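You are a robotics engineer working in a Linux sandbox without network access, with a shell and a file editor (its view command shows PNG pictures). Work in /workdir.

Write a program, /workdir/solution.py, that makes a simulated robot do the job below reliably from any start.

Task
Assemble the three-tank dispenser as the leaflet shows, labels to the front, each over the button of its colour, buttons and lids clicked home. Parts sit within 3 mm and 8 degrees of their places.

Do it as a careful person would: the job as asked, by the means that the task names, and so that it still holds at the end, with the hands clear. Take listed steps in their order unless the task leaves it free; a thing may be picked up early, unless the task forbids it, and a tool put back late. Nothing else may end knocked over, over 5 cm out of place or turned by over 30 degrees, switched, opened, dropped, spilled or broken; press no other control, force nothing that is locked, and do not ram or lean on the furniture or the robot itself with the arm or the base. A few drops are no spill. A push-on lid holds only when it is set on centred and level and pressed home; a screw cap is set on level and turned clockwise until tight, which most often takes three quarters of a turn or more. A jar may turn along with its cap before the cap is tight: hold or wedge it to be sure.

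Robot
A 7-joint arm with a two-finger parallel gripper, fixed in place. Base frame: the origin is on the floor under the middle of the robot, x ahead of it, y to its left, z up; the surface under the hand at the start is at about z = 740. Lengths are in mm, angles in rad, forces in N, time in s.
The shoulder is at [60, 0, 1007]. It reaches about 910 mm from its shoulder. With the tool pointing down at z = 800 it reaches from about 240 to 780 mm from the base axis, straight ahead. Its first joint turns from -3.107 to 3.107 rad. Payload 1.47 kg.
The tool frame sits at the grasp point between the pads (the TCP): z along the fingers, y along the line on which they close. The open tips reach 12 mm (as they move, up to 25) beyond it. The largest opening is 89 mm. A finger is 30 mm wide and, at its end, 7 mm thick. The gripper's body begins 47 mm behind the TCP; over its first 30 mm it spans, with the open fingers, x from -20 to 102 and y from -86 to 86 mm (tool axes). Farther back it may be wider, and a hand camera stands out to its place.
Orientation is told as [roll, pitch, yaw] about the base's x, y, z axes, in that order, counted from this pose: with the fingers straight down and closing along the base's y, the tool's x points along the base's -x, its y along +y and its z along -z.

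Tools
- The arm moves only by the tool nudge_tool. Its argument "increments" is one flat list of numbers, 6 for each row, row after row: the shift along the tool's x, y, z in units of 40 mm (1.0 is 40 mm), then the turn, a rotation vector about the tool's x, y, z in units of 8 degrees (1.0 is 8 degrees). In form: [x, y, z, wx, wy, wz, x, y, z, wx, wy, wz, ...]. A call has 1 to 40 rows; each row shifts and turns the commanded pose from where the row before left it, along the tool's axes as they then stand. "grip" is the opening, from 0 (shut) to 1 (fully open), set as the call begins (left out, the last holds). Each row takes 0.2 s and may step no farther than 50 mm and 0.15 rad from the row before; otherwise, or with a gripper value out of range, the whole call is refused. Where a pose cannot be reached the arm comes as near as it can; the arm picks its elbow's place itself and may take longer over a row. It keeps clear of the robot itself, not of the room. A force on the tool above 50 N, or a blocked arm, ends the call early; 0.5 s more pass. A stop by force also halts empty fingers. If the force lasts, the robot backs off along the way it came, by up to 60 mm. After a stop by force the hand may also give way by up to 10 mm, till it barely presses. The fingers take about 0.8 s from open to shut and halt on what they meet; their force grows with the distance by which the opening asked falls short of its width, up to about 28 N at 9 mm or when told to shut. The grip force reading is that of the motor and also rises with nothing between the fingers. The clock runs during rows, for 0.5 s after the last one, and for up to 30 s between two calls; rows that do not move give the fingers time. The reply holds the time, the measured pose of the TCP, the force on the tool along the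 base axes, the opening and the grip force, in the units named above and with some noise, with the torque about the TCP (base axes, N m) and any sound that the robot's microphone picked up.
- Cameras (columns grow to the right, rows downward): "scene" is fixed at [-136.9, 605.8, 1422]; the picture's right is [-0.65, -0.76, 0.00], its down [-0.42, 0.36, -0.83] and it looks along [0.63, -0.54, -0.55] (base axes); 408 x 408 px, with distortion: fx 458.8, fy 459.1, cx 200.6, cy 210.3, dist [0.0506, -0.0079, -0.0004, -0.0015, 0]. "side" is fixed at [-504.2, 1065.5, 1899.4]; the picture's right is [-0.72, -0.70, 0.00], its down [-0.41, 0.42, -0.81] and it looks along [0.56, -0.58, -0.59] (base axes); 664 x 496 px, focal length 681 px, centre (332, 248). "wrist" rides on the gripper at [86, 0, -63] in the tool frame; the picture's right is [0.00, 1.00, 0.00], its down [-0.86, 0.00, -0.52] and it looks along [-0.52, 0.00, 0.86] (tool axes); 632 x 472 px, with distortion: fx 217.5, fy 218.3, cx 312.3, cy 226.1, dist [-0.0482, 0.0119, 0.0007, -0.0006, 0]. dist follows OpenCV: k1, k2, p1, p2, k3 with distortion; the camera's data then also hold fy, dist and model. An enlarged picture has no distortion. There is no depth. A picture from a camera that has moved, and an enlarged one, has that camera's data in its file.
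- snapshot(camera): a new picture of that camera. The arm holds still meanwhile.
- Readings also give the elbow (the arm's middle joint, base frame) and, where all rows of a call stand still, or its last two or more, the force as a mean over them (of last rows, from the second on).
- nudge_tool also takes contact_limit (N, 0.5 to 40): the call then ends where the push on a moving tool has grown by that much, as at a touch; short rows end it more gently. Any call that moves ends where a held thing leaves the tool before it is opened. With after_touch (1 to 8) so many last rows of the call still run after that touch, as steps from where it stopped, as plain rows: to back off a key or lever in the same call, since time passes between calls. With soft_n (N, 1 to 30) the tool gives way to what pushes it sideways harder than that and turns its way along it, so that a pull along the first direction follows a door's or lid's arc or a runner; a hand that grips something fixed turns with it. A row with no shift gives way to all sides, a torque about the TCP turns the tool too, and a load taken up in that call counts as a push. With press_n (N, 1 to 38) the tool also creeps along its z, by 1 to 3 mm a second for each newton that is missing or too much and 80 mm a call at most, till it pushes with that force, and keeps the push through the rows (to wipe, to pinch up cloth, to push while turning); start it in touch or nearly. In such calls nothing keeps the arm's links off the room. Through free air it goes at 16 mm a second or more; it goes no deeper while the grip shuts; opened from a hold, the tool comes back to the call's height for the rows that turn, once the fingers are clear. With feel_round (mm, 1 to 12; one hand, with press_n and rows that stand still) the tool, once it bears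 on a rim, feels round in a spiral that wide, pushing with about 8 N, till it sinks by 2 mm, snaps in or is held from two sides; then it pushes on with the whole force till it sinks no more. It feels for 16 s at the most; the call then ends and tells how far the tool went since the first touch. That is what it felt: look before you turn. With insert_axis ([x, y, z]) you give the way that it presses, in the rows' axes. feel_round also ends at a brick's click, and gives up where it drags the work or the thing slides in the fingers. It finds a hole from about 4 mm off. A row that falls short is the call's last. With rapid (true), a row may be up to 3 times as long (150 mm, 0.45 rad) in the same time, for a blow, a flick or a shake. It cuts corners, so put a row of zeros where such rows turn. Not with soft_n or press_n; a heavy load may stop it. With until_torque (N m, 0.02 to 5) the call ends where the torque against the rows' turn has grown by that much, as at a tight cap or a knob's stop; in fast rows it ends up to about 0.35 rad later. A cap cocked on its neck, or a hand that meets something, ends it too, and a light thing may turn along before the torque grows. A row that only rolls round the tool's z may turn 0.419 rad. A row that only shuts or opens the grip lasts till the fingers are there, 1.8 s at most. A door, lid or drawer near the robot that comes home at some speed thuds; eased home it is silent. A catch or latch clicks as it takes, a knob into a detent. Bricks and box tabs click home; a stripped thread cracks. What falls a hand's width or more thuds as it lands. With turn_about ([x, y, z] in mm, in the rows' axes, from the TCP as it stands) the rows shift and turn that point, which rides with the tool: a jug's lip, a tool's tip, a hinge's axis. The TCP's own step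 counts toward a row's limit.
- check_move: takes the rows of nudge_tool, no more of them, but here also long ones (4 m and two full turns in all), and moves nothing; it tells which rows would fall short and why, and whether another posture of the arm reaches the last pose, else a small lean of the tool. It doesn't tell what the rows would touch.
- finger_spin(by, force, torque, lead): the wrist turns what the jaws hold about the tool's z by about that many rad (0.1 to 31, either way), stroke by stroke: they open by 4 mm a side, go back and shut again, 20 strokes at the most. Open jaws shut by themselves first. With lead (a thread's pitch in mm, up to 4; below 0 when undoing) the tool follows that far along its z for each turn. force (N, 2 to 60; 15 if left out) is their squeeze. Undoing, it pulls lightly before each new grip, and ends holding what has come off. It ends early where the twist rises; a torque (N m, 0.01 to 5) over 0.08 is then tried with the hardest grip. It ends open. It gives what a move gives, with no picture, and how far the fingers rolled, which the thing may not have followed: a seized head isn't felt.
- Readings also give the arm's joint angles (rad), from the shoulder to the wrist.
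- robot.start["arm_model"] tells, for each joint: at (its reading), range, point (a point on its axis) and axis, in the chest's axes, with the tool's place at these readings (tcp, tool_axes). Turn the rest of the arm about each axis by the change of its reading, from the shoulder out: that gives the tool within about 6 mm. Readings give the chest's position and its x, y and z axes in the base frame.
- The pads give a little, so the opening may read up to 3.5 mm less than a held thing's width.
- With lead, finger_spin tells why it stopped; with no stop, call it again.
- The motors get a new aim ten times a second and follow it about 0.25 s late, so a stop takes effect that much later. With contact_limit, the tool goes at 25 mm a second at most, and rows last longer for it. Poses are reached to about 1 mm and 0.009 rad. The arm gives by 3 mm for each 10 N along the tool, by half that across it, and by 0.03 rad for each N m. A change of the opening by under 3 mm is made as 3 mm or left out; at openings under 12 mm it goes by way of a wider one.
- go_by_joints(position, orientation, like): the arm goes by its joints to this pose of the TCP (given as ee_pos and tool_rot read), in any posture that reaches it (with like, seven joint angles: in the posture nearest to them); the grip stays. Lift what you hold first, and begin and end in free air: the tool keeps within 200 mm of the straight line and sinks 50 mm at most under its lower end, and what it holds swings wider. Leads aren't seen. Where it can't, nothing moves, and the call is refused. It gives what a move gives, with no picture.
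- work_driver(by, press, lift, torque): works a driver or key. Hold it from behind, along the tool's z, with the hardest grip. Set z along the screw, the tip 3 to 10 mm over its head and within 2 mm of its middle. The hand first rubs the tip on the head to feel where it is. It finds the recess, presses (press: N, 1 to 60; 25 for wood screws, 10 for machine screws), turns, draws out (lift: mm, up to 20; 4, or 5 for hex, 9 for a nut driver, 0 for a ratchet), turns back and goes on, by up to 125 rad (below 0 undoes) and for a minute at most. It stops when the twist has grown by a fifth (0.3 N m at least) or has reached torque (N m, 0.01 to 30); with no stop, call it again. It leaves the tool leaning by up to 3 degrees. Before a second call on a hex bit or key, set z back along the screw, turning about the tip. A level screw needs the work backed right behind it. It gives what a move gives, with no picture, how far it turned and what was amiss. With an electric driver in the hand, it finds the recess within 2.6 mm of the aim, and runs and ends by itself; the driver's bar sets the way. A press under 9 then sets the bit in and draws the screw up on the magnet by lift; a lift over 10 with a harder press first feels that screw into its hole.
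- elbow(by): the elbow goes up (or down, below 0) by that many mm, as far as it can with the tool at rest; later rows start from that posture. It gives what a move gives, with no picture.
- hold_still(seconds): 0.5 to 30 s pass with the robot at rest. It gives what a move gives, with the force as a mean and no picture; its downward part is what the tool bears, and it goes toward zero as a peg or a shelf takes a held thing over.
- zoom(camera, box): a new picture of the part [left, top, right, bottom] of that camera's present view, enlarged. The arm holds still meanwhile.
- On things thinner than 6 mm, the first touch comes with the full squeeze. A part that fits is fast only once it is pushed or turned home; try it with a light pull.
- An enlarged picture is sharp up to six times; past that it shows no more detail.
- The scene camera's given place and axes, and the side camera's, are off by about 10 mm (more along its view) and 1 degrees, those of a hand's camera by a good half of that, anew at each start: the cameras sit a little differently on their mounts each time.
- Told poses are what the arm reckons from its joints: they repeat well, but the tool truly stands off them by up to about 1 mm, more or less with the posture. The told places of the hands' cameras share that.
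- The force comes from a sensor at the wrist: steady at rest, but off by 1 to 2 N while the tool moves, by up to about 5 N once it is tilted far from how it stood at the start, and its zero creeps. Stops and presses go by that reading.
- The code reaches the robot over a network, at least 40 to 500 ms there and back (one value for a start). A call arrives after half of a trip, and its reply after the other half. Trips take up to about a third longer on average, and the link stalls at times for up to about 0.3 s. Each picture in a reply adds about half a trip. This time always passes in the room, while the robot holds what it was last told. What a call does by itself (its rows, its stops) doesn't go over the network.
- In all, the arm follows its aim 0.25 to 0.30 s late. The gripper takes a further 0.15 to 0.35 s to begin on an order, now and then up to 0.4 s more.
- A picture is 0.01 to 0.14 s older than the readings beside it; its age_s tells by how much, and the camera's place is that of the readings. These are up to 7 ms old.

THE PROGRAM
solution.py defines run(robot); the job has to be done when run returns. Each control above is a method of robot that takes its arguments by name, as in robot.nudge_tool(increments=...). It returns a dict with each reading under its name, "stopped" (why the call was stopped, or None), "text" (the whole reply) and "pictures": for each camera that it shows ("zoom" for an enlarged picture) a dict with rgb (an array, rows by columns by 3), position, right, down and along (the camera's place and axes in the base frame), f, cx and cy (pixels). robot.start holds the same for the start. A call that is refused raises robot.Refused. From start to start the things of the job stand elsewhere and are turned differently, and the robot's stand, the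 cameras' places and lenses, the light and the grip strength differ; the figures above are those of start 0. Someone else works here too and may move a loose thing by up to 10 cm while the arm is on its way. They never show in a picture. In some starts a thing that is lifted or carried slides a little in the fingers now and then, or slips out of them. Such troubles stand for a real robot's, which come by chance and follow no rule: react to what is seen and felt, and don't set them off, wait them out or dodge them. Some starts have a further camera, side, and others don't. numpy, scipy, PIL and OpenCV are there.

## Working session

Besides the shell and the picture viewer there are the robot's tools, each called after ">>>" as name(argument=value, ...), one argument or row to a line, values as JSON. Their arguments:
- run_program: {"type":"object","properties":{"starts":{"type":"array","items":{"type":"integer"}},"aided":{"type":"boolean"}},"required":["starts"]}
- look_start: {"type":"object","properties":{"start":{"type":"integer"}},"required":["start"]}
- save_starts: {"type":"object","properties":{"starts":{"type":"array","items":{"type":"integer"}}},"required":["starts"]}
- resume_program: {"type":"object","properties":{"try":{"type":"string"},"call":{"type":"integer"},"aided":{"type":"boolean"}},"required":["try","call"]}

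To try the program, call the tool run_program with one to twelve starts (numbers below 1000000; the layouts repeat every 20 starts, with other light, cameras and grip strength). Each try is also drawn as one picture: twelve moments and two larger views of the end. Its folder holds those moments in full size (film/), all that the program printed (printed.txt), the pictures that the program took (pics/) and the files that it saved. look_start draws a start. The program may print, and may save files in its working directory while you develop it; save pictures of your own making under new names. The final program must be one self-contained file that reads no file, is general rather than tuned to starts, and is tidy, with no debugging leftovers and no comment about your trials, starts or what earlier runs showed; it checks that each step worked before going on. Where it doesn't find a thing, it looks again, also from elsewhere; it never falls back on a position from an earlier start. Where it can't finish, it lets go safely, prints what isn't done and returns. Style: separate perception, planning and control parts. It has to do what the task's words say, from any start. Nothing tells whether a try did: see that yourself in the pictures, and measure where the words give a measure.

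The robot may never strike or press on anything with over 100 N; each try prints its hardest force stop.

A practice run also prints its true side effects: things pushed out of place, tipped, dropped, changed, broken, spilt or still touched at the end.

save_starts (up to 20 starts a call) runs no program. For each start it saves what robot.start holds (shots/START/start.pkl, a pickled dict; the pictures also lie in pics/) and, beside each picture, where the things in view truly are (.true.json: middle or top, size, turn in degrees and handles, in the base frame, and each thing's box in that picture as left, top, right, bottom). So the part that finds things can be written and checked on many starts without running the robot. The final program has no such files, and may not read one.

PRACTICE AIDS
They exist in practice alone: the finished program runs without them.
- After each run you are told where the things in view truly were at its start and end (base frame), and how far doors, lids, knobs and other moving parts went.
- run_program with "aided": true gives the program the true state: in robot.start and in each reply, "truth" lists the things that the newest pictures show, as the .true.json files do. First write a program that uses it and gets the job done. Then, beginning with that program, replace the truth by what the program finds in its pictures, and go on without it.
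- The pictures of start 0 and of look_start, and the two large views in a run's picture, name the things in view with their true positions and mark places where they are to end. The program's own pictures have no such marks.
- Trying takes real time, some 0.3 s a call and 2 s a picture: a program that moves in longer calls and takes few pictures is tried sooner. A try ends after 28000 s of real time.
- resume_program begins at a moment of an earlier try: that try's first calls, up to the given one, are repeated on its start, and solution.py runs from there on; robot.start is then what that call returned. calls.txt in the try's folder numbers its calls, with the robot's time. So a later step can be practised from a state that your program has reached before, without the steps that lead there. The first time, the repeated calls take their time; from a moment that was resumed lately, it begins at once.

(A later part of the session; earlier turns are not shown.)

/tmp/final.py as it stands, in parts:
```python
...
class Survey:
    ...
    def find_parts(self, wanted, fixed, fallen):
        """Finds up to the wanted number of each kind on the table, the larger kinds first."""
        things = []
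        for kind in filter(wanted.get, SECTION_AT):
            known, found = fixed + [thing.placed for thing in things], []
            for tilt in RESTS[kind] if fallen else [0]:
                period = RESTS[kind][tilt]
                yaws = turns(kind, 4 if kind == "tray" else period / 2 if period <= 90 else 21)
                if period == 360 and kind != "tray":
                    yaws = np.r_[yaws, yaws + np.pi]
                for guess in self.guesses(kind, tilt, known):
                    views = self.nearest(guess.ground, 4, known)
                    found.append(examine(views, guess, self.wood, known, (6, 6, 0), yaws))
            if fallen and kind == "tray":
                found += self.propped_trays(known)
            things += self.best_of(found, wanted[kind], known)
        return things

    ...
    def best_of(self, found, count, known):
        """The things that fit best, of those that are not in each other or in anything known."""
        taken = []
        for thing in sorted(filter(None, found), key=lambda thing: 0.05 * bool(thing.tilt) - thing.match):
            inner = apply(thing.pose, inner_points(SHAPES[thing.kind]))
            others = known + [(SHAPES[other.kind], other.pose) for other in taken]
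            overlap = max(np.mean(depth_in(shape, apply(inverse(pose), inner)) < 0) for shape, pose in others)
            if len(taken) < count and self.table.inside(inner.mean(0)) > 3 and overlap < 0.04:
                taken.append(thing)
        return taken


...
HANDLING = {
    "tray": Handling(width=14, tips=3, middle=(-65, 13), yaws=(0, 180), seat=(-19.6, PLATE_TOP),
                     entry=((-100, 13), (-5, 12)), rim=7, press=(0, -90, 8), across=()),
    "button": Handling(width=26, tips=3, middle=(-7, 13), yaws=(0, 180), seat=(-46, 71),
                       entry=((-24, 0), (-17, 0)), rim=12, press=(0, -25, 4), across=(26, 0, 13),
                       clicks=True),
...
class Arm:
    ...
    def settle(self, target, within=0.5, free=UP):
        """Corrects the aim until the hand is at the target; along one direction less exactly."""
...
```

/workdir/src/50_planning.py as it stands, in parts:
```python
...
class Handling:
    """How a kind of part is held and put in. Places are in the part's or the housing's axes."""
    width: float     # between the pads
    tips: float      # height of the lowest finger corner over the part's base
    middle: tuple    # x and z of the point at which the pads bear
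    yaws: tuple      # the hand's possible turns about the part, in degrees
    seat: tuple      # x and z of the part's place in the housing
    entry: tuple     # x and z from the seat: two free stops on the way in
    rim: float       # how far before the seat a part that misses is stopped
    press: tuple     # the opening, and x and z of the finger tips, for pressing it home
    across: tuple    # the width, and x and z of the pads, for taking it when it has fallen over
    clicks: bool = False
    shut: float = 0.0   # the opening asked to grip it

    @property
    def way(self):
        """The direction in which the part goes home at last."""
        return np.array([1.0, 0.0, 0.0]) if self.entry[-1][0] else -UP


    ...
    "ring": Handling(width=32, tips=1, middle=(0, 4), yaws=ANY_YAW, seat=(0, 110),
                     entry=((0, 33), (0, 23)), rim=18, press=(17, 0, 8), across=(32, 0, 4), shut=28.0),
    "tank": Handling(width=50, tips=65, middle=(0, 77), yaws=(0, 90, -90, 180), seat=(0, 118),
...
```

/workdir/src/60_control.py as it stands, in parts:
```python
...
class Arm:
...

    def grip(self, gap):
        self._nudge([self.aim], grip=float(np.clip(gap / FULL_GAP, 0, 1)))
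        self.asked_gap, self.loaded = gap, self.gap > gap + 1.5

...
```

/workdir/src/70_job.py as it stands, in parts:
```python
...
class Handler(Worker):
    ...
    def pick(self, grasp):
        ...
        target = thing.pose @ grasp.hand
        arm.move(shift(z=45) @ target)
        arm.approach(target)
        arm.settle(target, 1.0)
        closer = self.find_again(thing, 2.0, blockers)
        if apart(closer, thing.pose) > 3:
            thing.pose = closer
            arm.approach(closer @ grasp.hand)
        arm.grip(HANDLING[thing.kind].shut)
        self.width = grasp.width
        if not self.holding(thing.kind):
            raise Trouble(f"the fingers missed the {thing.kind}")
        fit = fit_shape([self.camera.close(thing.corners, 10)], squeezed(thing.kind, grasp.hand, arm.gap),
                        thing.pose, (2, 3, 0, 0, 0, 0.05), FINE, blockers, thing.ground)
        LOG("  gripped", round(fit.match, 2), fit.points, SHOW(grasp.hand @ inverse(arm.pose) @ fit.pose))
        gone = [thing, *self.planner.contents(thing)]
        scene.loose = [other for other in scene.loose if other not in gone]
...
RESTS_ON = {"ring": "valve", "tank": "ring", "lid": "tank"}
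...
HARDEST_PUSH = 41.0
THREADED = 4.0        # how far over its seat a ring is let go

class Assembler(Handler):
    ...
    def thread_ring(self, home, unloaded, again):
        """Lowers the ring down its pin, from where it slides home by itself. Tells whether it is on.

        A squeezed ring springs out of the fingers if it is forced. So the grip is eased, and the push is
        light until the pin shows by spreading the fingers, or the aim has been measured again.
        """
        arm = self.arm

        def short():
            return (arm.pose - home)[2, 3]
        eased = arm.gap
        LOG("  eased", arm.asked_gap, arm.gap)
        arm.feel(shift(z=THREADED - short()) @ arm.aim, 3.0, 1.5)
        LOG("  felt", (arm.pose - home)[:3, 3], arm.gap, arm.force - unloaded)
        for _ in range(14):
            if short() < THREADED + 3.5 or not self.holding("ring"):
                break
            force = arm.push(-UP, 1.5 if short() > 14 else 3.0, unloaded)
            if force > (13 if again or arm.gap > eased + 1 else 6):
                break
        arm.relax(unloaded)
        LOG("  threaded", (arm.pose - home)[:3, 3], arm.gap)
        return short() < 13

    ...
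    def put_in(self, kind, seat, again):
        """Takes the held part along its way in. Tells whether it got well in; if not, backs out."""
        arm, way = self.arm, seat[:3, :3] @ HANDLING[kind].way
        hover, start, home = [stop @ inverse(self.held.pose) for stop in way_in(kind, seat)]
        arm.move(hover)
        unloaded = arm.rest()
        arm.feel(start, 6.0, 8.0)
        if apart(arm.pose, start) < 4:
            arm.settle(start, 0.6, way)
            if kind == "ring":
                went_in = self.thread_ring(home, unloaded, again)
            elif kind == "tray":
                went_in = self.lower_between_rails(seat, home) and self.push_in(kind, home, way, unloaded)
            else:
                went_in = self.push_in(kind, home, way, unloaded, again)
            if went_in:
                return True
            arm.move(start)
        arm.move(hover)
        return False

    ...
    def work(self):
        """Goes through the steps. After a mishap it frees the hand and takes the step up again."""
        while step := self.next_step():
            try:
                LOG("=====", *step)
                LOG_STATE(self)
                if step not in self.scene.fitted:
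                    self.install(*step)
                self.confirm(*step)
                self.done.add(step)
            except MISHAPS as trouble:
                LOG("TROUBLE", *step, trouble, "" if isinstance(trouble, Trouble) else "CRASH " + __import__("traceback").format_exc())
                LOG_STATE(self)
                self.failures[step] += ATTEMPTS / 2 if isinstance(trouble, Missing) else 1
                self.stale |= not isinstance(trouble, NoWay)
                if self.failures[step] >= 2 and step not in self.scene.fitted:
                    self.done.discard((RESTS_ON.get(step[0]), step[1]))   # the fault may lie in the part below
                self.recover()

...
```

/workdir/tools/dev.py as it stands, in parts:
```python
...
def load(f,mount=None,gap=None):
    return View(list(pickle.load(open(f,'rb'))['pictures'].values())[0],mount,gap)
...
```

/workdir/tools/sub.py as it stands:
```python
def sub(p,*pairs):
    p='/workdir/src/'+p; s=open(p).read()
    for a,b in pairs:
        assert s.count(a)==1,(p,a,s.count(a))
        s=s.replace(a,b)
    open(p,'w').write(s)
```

```bash
cd /workdir && python3 - <<'E'
exec(open('tools/sub.py').read())
sub('50_planning.py', ("shut=28.0),", "shut=26.5),"),
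    ("    shut: float = 0.0   # the opening asked to grip it\n", "    shut: float = 0.0   # the opening asked to grip it; a rubber ring is held lightly, to stay round\n"))
sub('70_job.py',
 ("THREADED = 4.0 ", "THREADED = 8.0 "),
 ('''        A squeezed ring springs out of the fingers if it is forced. So the grip is eased, and the push is
        light until the pin shows by spreading the fingers, or the aim has been measured again.
''', '''        A ring springs out of the fingers if it is forced. So the push is light until the pin shows by
        spreading the fingers, or the aim has been measured again.
'''),
 ('''        eased = arm.gap
        LOG("  eased", arm.asked_gap, arm.gap)
''', '''        before = arm.gap
        LOG("  eased", arm.asked_gap, arm.gap)
'''),
 ("arm.gap > eased + 1 else 6", "arm.gap > before + 0.7 else 6"),
 ("arm.settle(start, 0.6, way)", 'arm.settle(start, 0.4 if kind == "ring" else 0.6, way)'),
 ('''                    self.done.discard((RESTS_ON.get(step[0]), step[1]))   # the fault may lie in the part below
''', '''                    self.done.discard((RESTS_ON.get(step[0]), step[1]))   # the part below may be at fault
'''))
sub('40_scene.py',
 ('''            things += self.best_of(found, wanted[kind], known)
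''', '''            found = [thing for thing in found if thing and (kind != "tank" or thing.match > 0.5)]
            things += self.best_of(found, wanted[kind], known)
'''),
 ("for thing in sorted(filter(None, found), key=", "for thing in sorted(found, key="))
E
grep -h "SURVEY" runs/0*/log.txt | grep -o "('tank', [0-9]*, [^)]*)" | awk -F', ' '{print $2, $5}' | tr -d ')' | sort -k2 -n | uniq -c | head -12; grep -n "loaded\|asked_gap" src/*.py; cat tools/final.py
```

```text
      1 0 0.6
      3 0 0.64
      1 180 0.65
      1 0 0.66
      1 180 0.66
      3 0 0.67
      2 0 0.68
      1 180 0.68
     11 0 0.69
      8 0 0.7
     12 0 0.71
     30 0 0.72
src/60_control.py:25:        self.robot, self.clicks, self.loaded, self.asked_gap = robot, 0, False, FULL_GAP
src/60_control.py:91:            tips_came_off = "left the tool" in stopped and not self.loaded   # off what they had pressed
src/60_control.py:114:    def push(self, way, step, unloaded):
src/60_control.py:116:        load = self.force - unloaded
src/60_control.py:119:        return -(self.force - unloaded) @ way
src/60_control.py:126:    def relax(self, unloaded):
src/60_control.py:129:            load = self.force - unloaded
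src/60_control.py:137:        self.asked_gap, self.loaded = gap, self.gap > gap + 1.5
src/70_job.py:15:        return -(7 if kind == "ring" else 3.5) < gap - self.width < 3 and gap > self.arm.asked_gap + 1.5
src/70_job.py:152:            if arm.loaded:
src/70_job.py:258:    def drive(self, home, way, unloaded, limit_at):
src/70_job.py:273:                arm.relax(unloaded)
src/70_job.py:277:            force = arm.push(way, np.clip((limit_at(short()) - force) / 2.2, 1.0, 3.0), unloaded)
src/70_job.py:279:        arm.relax(unloaded)
src/70_job.py:285:        arm, high, unloaded = self.arm, self.arm.aim, self.arm.moment
src/70_job.py:292:            high = shift(*-np.sign((arm.moment - unloaded) @ seat[:3, 0]) * 0.8 * seat[:3, 1]) @ high
src/70_job.py:296:    def thread_ring(self, home, unloaded, again):
src/70_job.py:307:        LOG("  eased", arm.asked_gap, arm.gap)
src/70_job.py:309:        LOG("  felt", (arm.pose - home)[:3, 3], arm.gap, arm.force - unloaded)
src/70_job.py:313:            force = arm.push(-UP, 1.5 if short() > 14 else 3.0, unloaded)
src/70_job.py:316:        arm.relax(unloaded)
src/70_job.py:320:    def push_in(self, kind, home, way, unloaded, feel_round=False):
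src/70_job.py:328:        short = self.drive(home, way, unloaded, limit_at) if self.holding(kind) else np.inf
src/70_job.py:331:            short = self.drive(home, way, unloaded, limit_at)
src/70_job.py:339:        unloaded = arm.rest()
src/70_job.py:344:                went_in = self.thread_ring(home, unloaded, again)
src/70_job.py:346:                went_in = self.lower_between_rails(seat, home) and self.push_in(kind, home, way, unloaded)
src/70_job.py:348:                went_in = self.push_in(kind, home, way, unloaded, again)
src/70_job.py:381:        unloaded = arm.rest()
src/70_job.py:384:        self.drive(home, way, unloaded, limit_at)
import glob,re,sys
s=''.join(open(f).read() for f in sorted(glob.glob('/workdir/src/[0-9]*.py')))
out=[l for l in s.split('\n') if not re.match(r'\s*(LOG|LOG_CAL|LOG_STATE)\(|\s*thing\.notes =|\s*DEBUG',l)]
s=re.sub(r'\n{4,}','\n\n\n','\n'.join(out)).rstrip('\n')+'\n'
assert not re.search(r'LOG|SHOW|DEBUG|\.notes',s)
compile(s,'solution.py','exec')
open(sys.argv[1] if len(sys.argv)>1 else '/workdir/solution.py','w').write(s)
```

```bash
cd /workdir && python3 - <<'E'
exec(open('tools/sub.py').read())
sub('60_control.py', ('''    def grip(self, gap):
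''', '''    def grip(self, gap, to_hold=False):
'''), ("gap, self.gap > gap + 1.5\n", "gap, to_hold and self.gap > gap + 1.5\n"))
sub('70_job.py', ("arm.grip(HANDLING[thing.kind].shut)", "arm.grip(HANDLING[thing.kind].shut, to_hold=True)"))
E
python3 tools/final.py && cp solution.py /tmp/final.py && python3 /tmp/u.py; awk 'length>110{print FILENAME": "FNR}' solution.py; wc -l solution.py; diff /tmp/final_v3.py solution.py; cp solution.py /tmp/final_v4.py; rm -rf src_v9; cp -r src src_v9
```

```text
unused def run
undefined set()
unused attrs set()
2586 solution.py
824a825
>             found = [thing for thing in found if thing and (kind != "tank" or thing.match > 0.5)]
854c855
<         for thing in sorted(filter(None, found), key=lambda thing: 0.05 * bool(thing.tilt) - thing.match):
---
>         for thing in sorted(found, key=lambda thing: 0.05 * bool(thing.tilt) - thing.match):
1064a1066
> SWING_ROOM = 80.0    # how far the hand keeps from everything when the arm changes its posture
1144,1146c1146,1148
<         """Postures with the upper arm and the tool upright, high over the table."""
<         return [np.array([bearing + aside, 0, 0, bend, 0, np.pi - bend, np.clip(now[6], -1.6, 1.6)])
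<                 for bend in (1.85, 1.5) for aside in (0.35, 0.6, 0.0, 0.85)]
---
>         """Postures with the upper arm and the tool upright, so high that a swing clears the dispenser."""
>         return [np.array([bearing + aside, 0, 0, 1.5, 0, np.pi - 1.5, np.clip(now[6], -1.6, 1.6)])
>                 for aside in (0.35, 0.6, 0.0, 0.85)]
1364a1367
>     shut: float = 0.0   # the opening asked to grip it; a rubber ring is held lightly, to stay round
1382c1385
<                      entry=((0, 33), (0, 23)), rim=18, press=(17, 0, 8), across=(32, 0, 4)),
---
>                      entry=((0, 33), (0, 23)), rim=18, press=(17, 0, 8), across=(32, 0, 4), shut=26.5),
1509c1512
<     def room_at(self, pose, gap):
---
>     def room_at(self, pose, gap, limit=40.0):
1512c1515
<         return Obstacles(placed).clearance(apply(pose, hand_points(gap)), 40.0)
---
>         return Obstacles(placed).clearance(apply(pose, hand_points(gap)), limit)
1643c1646
<         for goal in kinematics.plain_postures(heading(scene.table.axes), now) * 10:
---
>         for goal in kinematics.plain_postures(heading(scene.table.axes), now) * 20:
1803c1806
<     def grip(self, gap):
---
>     def grip(self, gap, to_hold=False):
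1805,1811c1808
<         self.asked_gap, self.loaded = gap, gap == 0 and self.gap > 2
< 
<     def ease_grip(self, widest):
<         """Goes from the full squeeze to a light one, without letting go."""
<         if self.asked_gap == 0:
<             self.grip(min(self.gap - 2.5, widest))
<             self.loaded = True
---
>         self.asked_gap, self.loaded = gap, to_hold and self.gap > gap + 1.5
1912c1909
<         """Brings the arm back to its plain posture, at a place where that hardly moves the hand."""
---
>         """Brings the arm back to its plain posture, at a place where the hand has room to swing."""
1917c1914
<             if self.planner.room_at(pose, arm.gap) >= 40 and self.glide(pose):
---
>             if self.planner.room_at(pose, arm.gap, SWING_ROOM) >= SWING_ROOM and self.glide(pose):
2165c2162
<         arm.grip(0)
---
>         arm.grip(HANDLING[thing.kind].shut, to_hold=True)
2280c2277
< THREADED = 4.0        # how far over its seat a ring is let go
---
> THREADED = 8.0        # how far over its seat a ring is let go
2406,2407c2403,2404
<         A squeezed ring springs out of the fingers if it is forced. So the grip is eased, and the push is
<         light until the pin shows by spreading the fingers, or the aim has been measured again.
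---
>         A ring springs out of the fingers if it is forced. So the push is light until the pin shows by
>         spreading the fingers, or the aim has been measured again.
2413,2414c2410
<         arm.ease_grip(self.width - 5.5)
<         eased = arm.gap
---
>         before = arm.gap
2420c2416
<             if force > (13 if again or arm.gap > eased + 1 else 6):
---
>             if force > (13 if again or arm.gap > before + 0.7 else 6):
2446c2442
<             arm.settle(start, 0.6, way)
---
>             arm.settle(start, 0.4 if kind == "ring" else 0.6, way)
2562a2559,2560
>                 if self.failures[step] >= 2 and step not in self.scene.fitted:
>                     self.done.discard((RESTS_ON.get(step[0]), step[1]))   # the part below may be at fault
2569c2567
<         self.done = {(kind, bay) for kind, bay in self.done if kind in RESTS_ON.values()}
---
>         self.done = {(RESTS_ON[kind], bay) for kind, bay in self.done if kind in RESTS_ON}
```

>>> run_program(
  starts=[68,70,71,73,74,75],
)

```text
start 68: the program ran to its end; ended at 915 s after 553 calls; force stops 0; side effects: none; picture: runs/068_start68/film.png
truly, at the start (base frame, mm): drip tray middle [364.0, 204.0, 752.0], turned -10.0 degrees; valve middle [559.0, -83.0, 770.0], turned 137.0 degrees; seal ring middle [298.0, -102.0, 744.0], turned 66.0 degrees; green label tank middle [590.0, 226.0, 785.0], turned -133.0 degrees; valve middle [482.0, -298.0, 770.0], turned -66.0 degrees; seal ring middle [403.0, 430.0, 744.0], turned -41.0 degrees; yellow label tank middle [557.0, 124.0, 785.0], turned -103.0 degrees; valve middle [443.0, -559.0, 770.0], turned -10.0 degrees; seal ring middle [351.0, 27.0, 744.0], turned -40.0 degrees; pink label tank middle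 [602.0, 359.0, 785.0], turned -74.0 degrees; green push button middle [335.0, -302.0, 753.0], turned -70.0 degrees; tank lid middle [409.0, -262.0, 752.0], turned -88.0 degrees; yellow push button middle [297.0, -390.0, 753.0], turned -111.0 degrees; tank lid middle [405.0, -353.0, 752.0], turned -80.0 degrees; pink push button middle [311.0, -191.0, 753.0], turned -87.0 degrees; tank lid middle [400.0, -435.0, 752.0], turned -94.0 degrees
truly, at the end (base frame, mm): drip tray middle [466.0, -56.0, 757.0], turned -90.0 degrees; valve middle [500.0, -135.0, 838.0], turned -43.0 degrees; seal ring middle [500.0, -135.0, 854.0], turned 50.0 degrees; green label tank middle [501.0, 25.0, 903.0], turned -90.0 degrees; valve middle [500.0, -55.0, 838.0], turned -66.0 degrees; seal ring middle [501.0, 24.0, 854.0], turned -55.0 degrees; yellow label tank middle [501.0, -55.0, 903.0], turned -90.0 degrees; valve middle [501.0, 25.0, 838.0], turned 78.0 degrees; seal ring middle [500.0, -55.0, 854.0], turned -85.0 degrees; pink label tank middle [501.0, -135.0, 903.0], turned -90.0 degrees; green push button middle [460.0, 25.0, 824.0], turned -90.0 degrees; tank lid middle [501.0, -55.0, 954.0], turned -90.0 degrees; yellow push button middle [460.0, -55.0, 824.0], turned -90.0 degrees; tank lid middle [501.0, 25.0, 954.0], turned 0.0 degrees; pink push button middle [460.0, -135.0, 824.0], turned -90.0 degrees; tank lid middle [501.0, -135.0, 954.0], turned -90.0 degrees
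The dispenser is assembled.

start 70: the program ran to its end; ended at 1223 s after 621 calls; force stops 0; side effects: none; picture: runs/068_start70/film.png
truly, at the start (base frame, mm): drip tray middle [431.0, 226.0, 752.0], turned 81.0 degrees; valve middle [412.0, -572.0, 770.0], turned -15.0 degrees; seal ring middle [695.0, -94.0, 744.0], turned -51.0 degrees; green label tank middle [657.0, 213.0, 785.0], turned -100.0 degrees; valve middle [364.0, -178.0, 770.0], turned -54.0 degrees; seal ring middle [701.0, 2.0, 744.0], turned 28.0 degrees; yellow label tank middle [554.0, 121.0, 785.0], turned 10.0 degrees; valve middle [525.0, -455.0, 770.0], turned 99.0 degrees; seal ring middle [421.0, 56.0, 744.0], turned -96.0 degrees; pink label tank middle [620.0, 331.0, 785.0], turned 70.0 degrees; green push button middle [367.0, -358.0, 753.0], turned -91.0 degrees; tank lid middle [476.0, -316.0, 752.0], turned -145.0 degrees; yellow push button middle [347.0, -471.0, 753.0], turned -99.0 degrees; tank lid middle [455.0, -405.0, 752.0], turned -79.0 degrees; pink push button middle [447.0, -197.0, 753.0], turned -110.0 degrees; tank lid middle [429.0, -478.0, 752.0], turned -95.0 degrees
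truly, at the end (base frame, mm): drip tray middle [516.0, -106.0, 757.0], turned -90.0 degrees; valve middle [550.0, -185.0, 838.0], turned 1.0 degrees; seal ring middle [550.0, -185.0, 854.0], turned -97.0 degrees; green label tank middle [550.0, -26.0, 903.0], turned -91.0 degrees; valve middle [550.0, -105.0, 838.0], turned 109.0 degrees; seal ring middle [551.0, -105.0, 854.0], turned -26.0 degrees; yellow label tank middle [551.0, -105.0, 903.0], turned -90.0 degrees; valve middle [550.0, -26.0, 838.0], turned 114.0 degrees; seal ring middle [550.0, -26.0, 854.0], turned -126.0 degrees; pink label tank middle [551.0, -185.0, 903.0], turned -90.0 degrees; green push button middle [510.0, -25.0, 824.0], turned -90.0 degrees; tank lid middle [551.0, -185.0, 954.0], turned 180.0 degrees; yellow push button middle [510.0, -105.0, 824.0], turned -90.0 degrees; tank lid middle [551.0, -105.0, 954.0], turned -90.0 degrees; pink push button middle [510.0, -185.0, 824.0], turned -90.0 degrees; tank lid middle [550.0, -26.0, 954.0], turned -91.0 degrees
The dispenser is assembled.

start 71: the program ran to its end; ended at 907 s after 607 calls; force stops 0; side effects: none; picture: runs/068_start71/film.png
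truly, at the start (base frame, mm): drip tray middle [318.0, 309.0, 752.0], turned -108.0 degrees; valve middle [544.0, -30.0, 770.0], turned 99.0 degrees; seal ring middle [587.0, 78.0, 744.0], turned 130.0 degrees; green label tank middle [509.0, 313.0, 785.0], turned -159.0 degrees; valve middle [426.0, -413.0, 770.0], turned 139.0 degrees; seal ring middle [289.0, 127.0, 744.0], turned -179.0 degrees; yellow label tank middle [466.0, 200.0, 785.0], turned -83.0 degrees; valve middle [402.0, -513.0, 770.0], turned 111.0 degrees; seal ring middle [551.0, 134.0, 744.0], turned 86.0 degrees; pink label tank middle [506.0, 449.0, 785.0], turned 133.0 degrees; green push button middle [244.0, -278.0, 753.0], turned -85.0 degrees; tank lid middle [387.0, -178.0, 752.0], turned -110.0 degrees; yellow push button middle [287.0, -369.0, 753.0], turned -69.0 degrees; tank lid middle [413.0, -269.0, 752.0], turned -175.0 degrees; pink push button middle [273.0, -197.0, 753.0], turned -89.0 degrees; tank lid middle [335.0, -278.0, 752.0], turned -67.0 degrees
truly, at the end (base frame, mm): drip tray middle [416.0, -5.0, 757.0], turned -90.0 degrees; valve middle [450.0, -86.0, 838.0], turned -143.0 degrees; seal ring middle [450.0, -86.0, 854.0], turned 174.0 degrees; green label tank middle [450.0, 74.0, 903.0], turned -91.0 degrees; valve middle [450.0, -6.0, 838.0], turned 154.0 degrees; seal ring middle [451.0, 75.0, 854.0], turned 179.0 degrees; yellow label tank middle [450.0, -6.0, 903.0], turned -90.0 degrees; valve middle [450.0, 75.0, 838.0], turned -160.0 degrees; seal ring middle [450.0, -6.0, 854.0], turned 12.0 degrees; pink label tank middle [450.0, -86.0, 903.0], turned -90.0 degrees; green push button middle [410.0, 75.0, 824.0], turned -90.0 degrees; tank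 lid middle [450.0, -86.0, 954.0], turned 180.0 degrees; yellow push button middle [410.0, -5.0, 824.0], turned -90.0 degrees; tank lid middle [450.0, 74.0, 954.0], turned -90.0 degrees; pink push button middle [410.0, -85.0, 824.0], turned -90.0 degrees; tank lid middle [450.0, -6.0, 954.0], turned -90.0 degrees
The dispenser is assembled.

start 73: the program ran to its end; ended at 1173 s after 636 calls; force stops 0; side effects: none; picture: runs/068_start73/film.png
truly, at the start (base frame, mm): drip tray middle [499.0, 163.0, 752.0], turned -100.0 degrees; valve middle [387.0, -193.0, 770.0], turned 114.0 degrees; seal ring middle [711.0, -94.0, 744.0], turned -170.0 degrees; green label tank middle [721.0, 154.0, 785.0], turned -106.0 degrees; valve middle [468.0, -157.0, 770.0], turned -88.0 degrees; seal ring middle [644.0, 202.0, 744.0], turned 111.0 degrees; yellow label tank middle [629.0, 125.0, 785.0], turned -91.0 degrees; valve middle [504.0, -596.0, 770.0], turned 141.0 degrees; seal ring middle [556.0, 321.0, 744.0], turned 69.0 degrees; pink label tank middle [650.0, 287.0, 785.0], turned 8.0 degrees; green push button middle [412.0, -394.0, 753.0], turned -83.0 degrees; tank lid middle [486.0, -305.0, 752.0], turned -101.0 degrees; yellow push button middle [385.0, -462.0, 753.0], turned -86.0 degrees; tank lid middle [480.0, -411.0, 752.0], turned -87.0 degrees; pink push button middle [449.0, -219.0, 753.0], turned -62.0 degrees; tank lid middle [456.0, -511.0, 752.0], turned -72.0 degrees
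truly, at the end (base frame, mm): drip tray middle [566.0, -105.0, 757.0], turned -90.0 degrees; valve middle [600.0, -26.0, 838.0], turned 115.0 degrees; seal ring middle [600.0, -186.0, 854.0], turned 71.0 degrees; green label tank middle [601.0, -26.0, 903.0], turned -90.0 degrees; valve middle [600.0, -106.0, 838.0], turned 152.0 degrees; seal ring middle [600.0, -105.0, 854.0], turned 7.0 degrees; yellow label tank middle [599.0, -105.0, 903.0], turned -90.0 degrees; valve middle [600.0, -186.0, 838.0], turned 158.0 degrees; seal ring middle [601.0, -26.0, 854.0], turned -36.0 degrees; pink label tank middle [600.0, -186.0, 903.0], turned -91.0 degrees; green push button middle [560.0, -25.0, 824.0], turned -90.0 degrees; tank lid middle [599.0, -105.0, 954.0], turned -90.0 degrees; yellow push button middle [560.0, -105.0, 824.0], turned -90.0 degrees; tank lid middle [601.0, -26.0, 954.0], turned -90.0 degrees; pink push button middle [560.0, -185.0, 824.0], turned -90.0 degrees; tank lid middle [600.0, -186.0, 954.0], turned -90.0 degrees
The dispenser is assembled.

start 74: the program ran to its end; ended at 1137 s after 695 calls; force stops 0; side effects: none; picture: runs/068_start74/film.png
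truly, at the start (base frame, mm): drip tray middle [439.0, 266.0, 752.0], turned -67.0 degrees; valve middle [468.0, -483.0, 770.0], turned 45.0 degrees; green label tank middle [730.0, 153.0, 785.0], turned -85.0 degrees; valve middle [395.0, -451.0, 770.0], turned 146.0 degrees; seal ring middle [444.0, 103.0, 744.0], turned -12.0 degrees; yellow label tank middle [653.0, 198.0, 785.0], turned -29.0 degrees; valve middle [469.0, -15.0, 770.0], turned 119.0 degrees; seal ring middle [582.0, 183.0, 744.0], turned -168.0 degrees; pink label tank middle [619.0, 366.0, 785.0], turned -18.0 degrees; green push button middle [398.0, -271.0, 753.0], turned -102.0 degrees; tank lid middle [436.0, -137.0, 752.0], turned 93.0 degrees; yellow push button middle [407.0, -390.0, 753.0], turned -103.0 degrees; tank lid middle [482.0, -210.0, 752.0], turned -79.0 degrees; pink push button middle [404.0, -225.0, 753.0], turned -96.0 degrees; tank lid middle [494.0, -318.0, 752.0], turned 81.0 degrees
truly, at the end (base frame, mm): drip tray middle [566.0, -6.0, 757.0], turned -90.0 degrees; valve middle [600.0, -85.0, 838.0], turned 60.0 degrees; seal ring middle [600.0, -85.0, 854.0], turned 81.0 degrees; green label tank middle [601.0, 75.0, 903.0], turned -90.0 degrees; valve middle [600.0, 75.0, 838.0], turned -123.0 degrees; seal ring middle [600.0, 75.0, 854.0], turned 4.0 degrees; yellow label tank middle [601.0, -5.0, 903.0], turned -90.0 degrees; valve middle [600.0, -6.0, 838.0], turned 147.0 degrees; seal ring middle [600.0, -5.0, 854.0], turned 148.0 degrees; pink label tank middle [601.0, -85.0, 903.0], turned -90.0 degrees; green push button middle [560.0, 75.0, 824.0], turned -90.0 degrees; tank lid middle [601.0, -85.0, 954.0], turned 90.0 degrees; yellow push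 button middle [560.0, -5.0, 824.0], turned -90.0 degrees; tank lid middle [601.0, 75.0, 954.0], turned 0.0 degrees; pink push button middle [560.0, -85.0, 824.0], turned -90.0 degrees; tank lid middle [601.0, -5.0, 954.0], turned 90.0 degrees
The dispenser is assembled.

start 75: the program ran to its end; ended at 4001 s after 2555 calls; force stops 1, the hardest at 50 N; side effects: none; picture: runs/068_start75/film.png
truly, at the start (base frame, mm): drip tray middle [552.0, 206.0, 752.0], turned 91.0 degrees; valve middle [631.0, -384.0, 770.0], turned -135.0 degrees; seal ring middle [776.0, 131.0, 744.0], turned -36.0 degrees; green label tank middle [692.0, 181.0, 785.0], turned -80.0 degrees; valve middle [707.0, -71.0, 770.0], turned 44.0 degrees; seal ring middle [532.0, 386.0, 744.0], turned -135.0 degrees; yellow label tank middle [756.0, 42.0, 785.0], turned -126.0 degrees; valve middle [455.0, -548.0, 770.0], turned 64.0 degrees; seal ring middle [779.0, -173.0, 744.0], turned 47.0 degrees; pink label tank middle [763.0, 245.0, 785.0], turned -92.0 degrees; green push button middle [559.0, -400.0, 753.0], turned -103.0 degrees; tank lid middle [461.0, -248.0, 752.0], turned -96.0 degrees; yellow push button middle [555.0, -486.0, 753.0], turned -99.0 degrees; tank lid middle [641.0, -299.0, 752.0], turned -61.0 degrees; pink push button middle [506.0, -342.0, 753.0], turned -59.0 degrees; tank lid middle [622.0, -522.0, 752.0], turned -11.0 degrees
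truly, at the end (base frame, mm): drip tray middle [616.0, -105.0, 757.0], turned -90.0 degrees; valve middle [649.0, -25.0, 838.0], turned -123.0 degrees; seal ring middle [651.0, -185.0, 854.0], turned 27.0 degrees; green label tank middle [692.0, 181.0, 785.0], turned -80.0 degrees; valve middle [650.0, -185.0, 838.0], turned -146.0 degrees; seal ring middle [591.0, 118.0, 744.0], turned 24.0 degrees; yellow label tank middle [651.0, -105.0, 903.0], turned -90.0 degrees; valve middle [650.0, -105.0, 838.0], turned 78.0 degrees; seal ring middle [651.0, -105.0, 854.0], turned 101.0 degrees; pink label tank middle [651.0, -186.0, 903.0], turned -90.0 degrees; green push button middle [610.0, -25.0, 824.0], turned -90.0 degrees; tank lid middle [460.0, -250.0, 752.0], turned -92.0 degrees; yellow push button middle [610.0, -105.0, 824.0], turned -90.0 degrees; tank lid middle [651.0, -105.0, 954.0], turned -90.0 degrees; pink push button middle [610.0, -185.0, 824.0], turned -90.0 degrees; tank lid middle [651.0, -186.0, 954.0], turned 0.0 degrees
Not done: left ring, left tank, left lid
```

View /workdir/runs/068_start75/film.png

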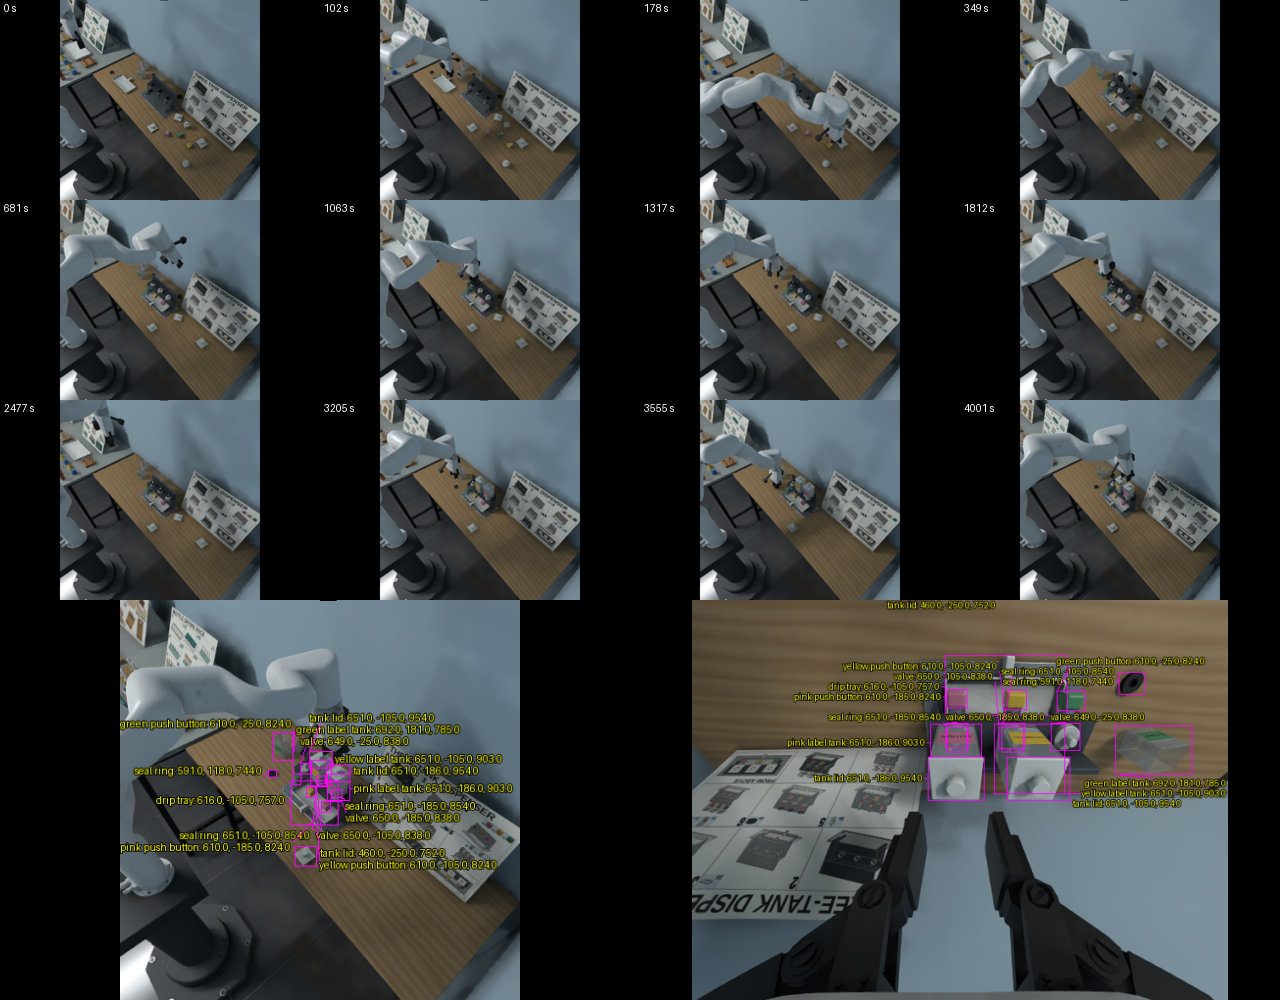

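```bash
cd /workdir; ls runs/068_start75/pics | wc -l; cat /tmp/mom3.py; python3 - <<'E'
import json,glob,numpy as np
fs=sorted(glob.glob('/workdir/runs/068_start75/pics/*.json'), key=lambda f:int(f.split('/')[-1].split('_')[0]))
print(json.load(open(fs[30])))
E
grep -n "68_start75\|start55\|start35\|start15" -r runs --include=printed.txt -l; ls runs | grep -E "start(15|35|55)$"
```

```text
1342
import sys,glob,cv2,numpy as np,os
r=sys.argv[2]; want=[int(a) for a in sys.argv[3:]]
calls=[l.split() for l in open(r+'/calls.txt')]
pc=[int(l[0]) for l in calls if l[3] in('zoom','snapshot')]
fs=[f for f in sorted(glob.glob(r+'/pics/*.png'),key=lambda f:int(os.path.basename(f).split('_')[0])) if not os.path.basename(f).startswith('000')]
print(len(fs),len(pc)); ims=[]
for w in want:
    i=min(k for k,c in enumerate(pc) if c>=w)
    if i>=len(fs): continue
    im=np.clip((cv2.resize(cv2.imread(fs[i]),(320,240))/255.)**0.6*255,0,255).astype('uint8')
    cv2.putText(im,f"call {pc[i]}",(4,16),0,0.5,(0,255,255),1); ims.append(im)
while len(ims)%4: ims.append(ims[0]*0)
cv2.imwrite(sys.argv[1],np.vstack([np.hstack(ims[i:i+4]) for i in range(0,len(ims),4)]))
{'position': [464.4, -376.8, 876.2], 'right': [0.2304, 0.9731, 0.0032], 'down': [0.8315, -0.1986, 0.5189], 'along': [0.5055, -0.117, -0.8549], 'f': 1165.4, 'cx': 325.5, 'cy': 110.1, 'age_s': 0.102}
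023_start15
024_start15
025_start15
045_start55
```

```bash
cd /workdir && python3 - <<'E'
import json,glob,numpy as np,os
r='/workdir/runs/068_start75'
calls=[l.split() for l in open(r+'/calls.txt')]
pc=[(int(l[0]),l[1]) for l in calls if l[3] in('zoom','snapshot')]
fs=[f for f in sorted(glob.glob(r+'/pics/*.json'),key=lambda f:int(os.path.basename(f).split('_')[0])) if not os.path.basename(f).startswith('000')]
print(len(fs),len(pc))
out=[]
for (c,t),f in zip(pc,fs):
    d=json.load(open(f))
    if 200<c<900: out.append(f"{c}:{np.round(d['position']).astype(int).tolist()} f{d['f']:.0f}".replace(', ',','))
print(' | '.join(out))
E
```

```text
668 668
204:[373,-526,943] f218 | 206:[373,-526,916] f1018 | 209:[373,-526,871] f811 | 211:[373,-526,871] f764 | 215:[565,-105,989] f612 | 230:[531,-105,992] f912 | 235:[805,-72,933] f218 | 237:[805,-71,906] f950 | 240:[803,-71,862] f778 | 242:[803,-71,862] f735 | 246:[553,-184,980] f580 | 262:[530,-185,992] f912 | 267:[508,303,943] f218 | 269:[510,303,875] f1138 | 272:[509,303,830] f1096 | 274:[509,303,830] f1013 | 277:[565,-25,972] f742 | 291:[531,-24,1003] f1138 | 294:[541,-75,1003] f1128 | 298:[542,26,1004] f1128 | 302:[540,290,1195] f415 | 303:[540,290,1195] f413 | 306:[538,73,1196] f415 | 307:[538,73,1196] f413 | 310:[537,-144,1196] f415 | 311:[537,-144,1195] f413 | 314:[534,-361,1196] f415 | 315:[535,-360,1196] f413 | 321:[536,-577,1195] f415 | 322:[536,-576,1196] f413 | 325:[749,-235,1196] f415 | 326:[749,-235,1196] f413 | 329:[749,-75,1195] f415 | 330:[749,-75,1195] f413 | 337:[750,114,1195] f415 | 338:[750,114,1195] f413 | 341:[474,21,1026] f385 | 344:[393,-105,988] f558 | 348:[567,-105,1094] f490 | 351:[474,-232,1026] f386 | 357:[415,-579,1195] f415 | 358:[415,-579,1195] f413 | 365:[456,-395,1195] f415 | 366:[456,-395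,1195] f413 | 369:[457,-143,1195] f415 | 370:[457,-143,1195] f413 | 373:[457,109,1196] f415 | 374:[458,109,1196] f413 | 377:[458,361,1196] f415 | 378:[458,360,1196] f413 | 385:[749,55,1195] f415 | 386:[749,55,1195] f413 | 389:[749,-136,1195] f415 | 390:[749,-135,1195] f413 | 393:[748,-296,1194] f415 | 394:[748,-296,1194] f413 | 397:[474,22,1026] f388 | 400:[392,-104,989] f561 | 404:[566,-104,1094] f490 | 407:[474,-232,1026] f387 | 413:[616,-508,1196] f415 | 414:[616,-508,1196] f413 | 417:[617,-326,1195] f415 | 418:[617,-326,1196] f413 | 421:[617,-144,1195] f415 | 422:[617,-144,1195] f413 | 425:[618,37,1195] f415 | 426:[618,37,1195] f413 | 429:[618,218,1195] f415 | 430:[618,218,1195] f413 | 433:[749,174,1196] f415 | 434:[749,174,1196] f413 | 437:[748,-16,1195] f415 | 438:[748,-16,1195] f413 | 441:[748,-176,1195] f415 | 442:[748,-176,1195] f413 | 445:[475,20,1026] f385 | 448:[392,-106,989] f561 | 452:[568,-107,1095] f492 | 455:[474,-234,1026] f390 | 463:[695,84,932] f218 | 465:[696,85,865] f1126 | 468:[695,85,820] f1144 | 470:[695,85,820] f1053 | 473:[556,-26,963] f728 | 478:[556,-26,963] f723 | 492:[530,-26,1003] f1138 | 495:[542,-76,1004] f1128 | 518:[542,27,1002] f1128 | 539:[531,-24,992] f913 | 542:[537,290,1194] f415 | 543:[537,290,1194] f413 | 546:[537,73,1195] f415 | 547:[537,73,1195] f413 | 550:[536,-144,1195] f415 | 551:[536,-144,1196] f413 | 554:[537,-361,1196] f415 | 555:[537,-361,1196] f413 | 558:[537,-577,1198] f415 | 559:[536,-577,1197] f413 | 562:[748,-236,1196] f415 | 563:[748,-235,1198] f413 | 566:[748,-75,1196] f415 | 567:[748,-75,1196] f413 | 570:[748,115,1196] f415 | 571:[748,115,1196] f413 | 574:[474,21,1026] f385 | 577:[392,-106,988] f558 | 581:[567,-106,1094] f492 | 584:[474,-232,1026] f387 | 592:[565,-24,994] f218 | 594:[565,-24,994] f1138 | 597:[564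,-24,949] f1105 | 599:[564,-24,949] f1005 | 602:[564,-24,973] f746 | 613:[563,-25,972] f747 | 633:[530,-25,1003] f1138 | 655:[542,-75,1004] f1137 | 677:[542,24,1004] f1138 | 700:[530,-25,991] f907 | 703:[537,290,1196] f415 | 704:[537,290,1196] f413 | 707:[537,72,1195] f415 | 708:[537,72,1195] f413 | 711:[536,-145,1195] f415 | 712:[536,-144,1195] f413 | 715:[537,-362,1194] f415 | 716:[537,-362,1194] f413 | 719:[536,-578,1194] f415 | 720:[536,-578,1194] f413 | 723:[748,-236,1195] f415 | 724:[748,-237,1195] f413 | 727:[748,-76,1196] f415 | 728:[748,-76,1195] f413 | 731:[748,114,1196] f415 | 732:[748,113,1196] f413 | 735:[473,20,1026] f386 | 738:[392,-106,989] f563 | 742:[567,-106,1094] f491 | 745:[473,-233,1026] f388 | 753:[734,-24,993] f218 | 755:[734,-24,993] f1138 | 758:[735,-24,948] f1086 | 760:[735,-24,948] f1005 | 763:[564,-26,972] f742 | 776:[566,-25,973] f734 | 792:[507,117,856] f791 | 799:[530,-25,993] f919 | 802:[537,292,1195] f415 | 803:[537,292,1194] f413 | 806:[538,75,1196] f415 | 807:[538,75,1196] f413 | 810:[537,-142,1197] f415 | 811:[537,-142,1197] f413 | 814:[538,-359,1198] f415 | 815:[538,-359,1198] f413 | 822:[536,-577,1195] f415 | 823:[536,-577,1195] f413 | 826:[749,-236,1196] f415 | 827:[749,-236,1196] f413 | 830:[749,-76,1196] f415 | 831:[749,-76,1196] f413 | 834:[750,114,1196] f415 | 835:[750,114,1196] f413 | 838:[474,21,1026] f386 | 841:[392,-105,988] f560 | 845:[568,-106,1094] f490 | 848:[475,-232,1026] f387 | 856:[532,57,942] f218 | 858:[532,57,874] f1138 | 861:[531,57,829] f1095 | 863:[531,57,829] f1005 | 866:[563,-26,972] f746 | 880:[531,-24,1005] f1138
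```

```bash
cd /workdir && python3 /tmp/mom3.py view/s75a.png runs/068_start75 274 277 291 294 298 341 470 473 478 492 495 518 539 597 602 613 633 655 763 776; sed -n '275,300p;471,541p' runs/068_start75/calls.txt | awk '{printf "%s:%.1f%s ", $1, $2-p, ($4=="nudge_tool"?"":substr($4,1,1)); p=$2}'
```

```text
668 668
275:402.4c 276:8.3 277:0.1z 278:1.1 279:1.0 280:1.1 281:0.9 282:0.8 283:0.9 284:1.9 285:1.3 286:1.2 287:1.2 288:1.3 289:0.1c 290:1.7 291:0.1z 292:0.2c 293:1.9 294:0.1z 295:0.2c 296:8.7 297:1.6 298:0.1z 299:1.2 300:0.2c 471:317.5c 472:5.9 473:0.0z 474:1.2 475:1.0 476:1.1 477:1.0 478:0.1z 479:1.5 480:1.0 481:1.1 482:0.8 483:0.9 484:0.8 485:2.8 486:1.3 487:1.2 488:1.3 489:1.2 490:0.2c 491:1.6 492:0.1z 493:0.3c 494:1.8 495:0.1z 496:1.2 497:1.3 498:0.1c 499:2.0 500:1.1 501:2.3 502:1.3 503:1.2 504:1.3 505:1.2 506:1.3 507:1.2 508:1.3 509:1.2 510:1.3 511:1.2 512:1.3 513:1.2 514:0.9 515:0.1c 516:8.6 517:2.3 518:0.1z 519:1.2 520:0.1c 521:2.1 522:1.0 523:2.2 524:1.2 525:1.3 526:1.2 527:1.3 528:1.2 529:1.3 530:1.2 531:1.3 532:1.2 533:1.3 534:1.2 535:0.9 536:1.0 537:0.2c 538:1.4 539:0.1z 540:0.3c 541:6.3 
```

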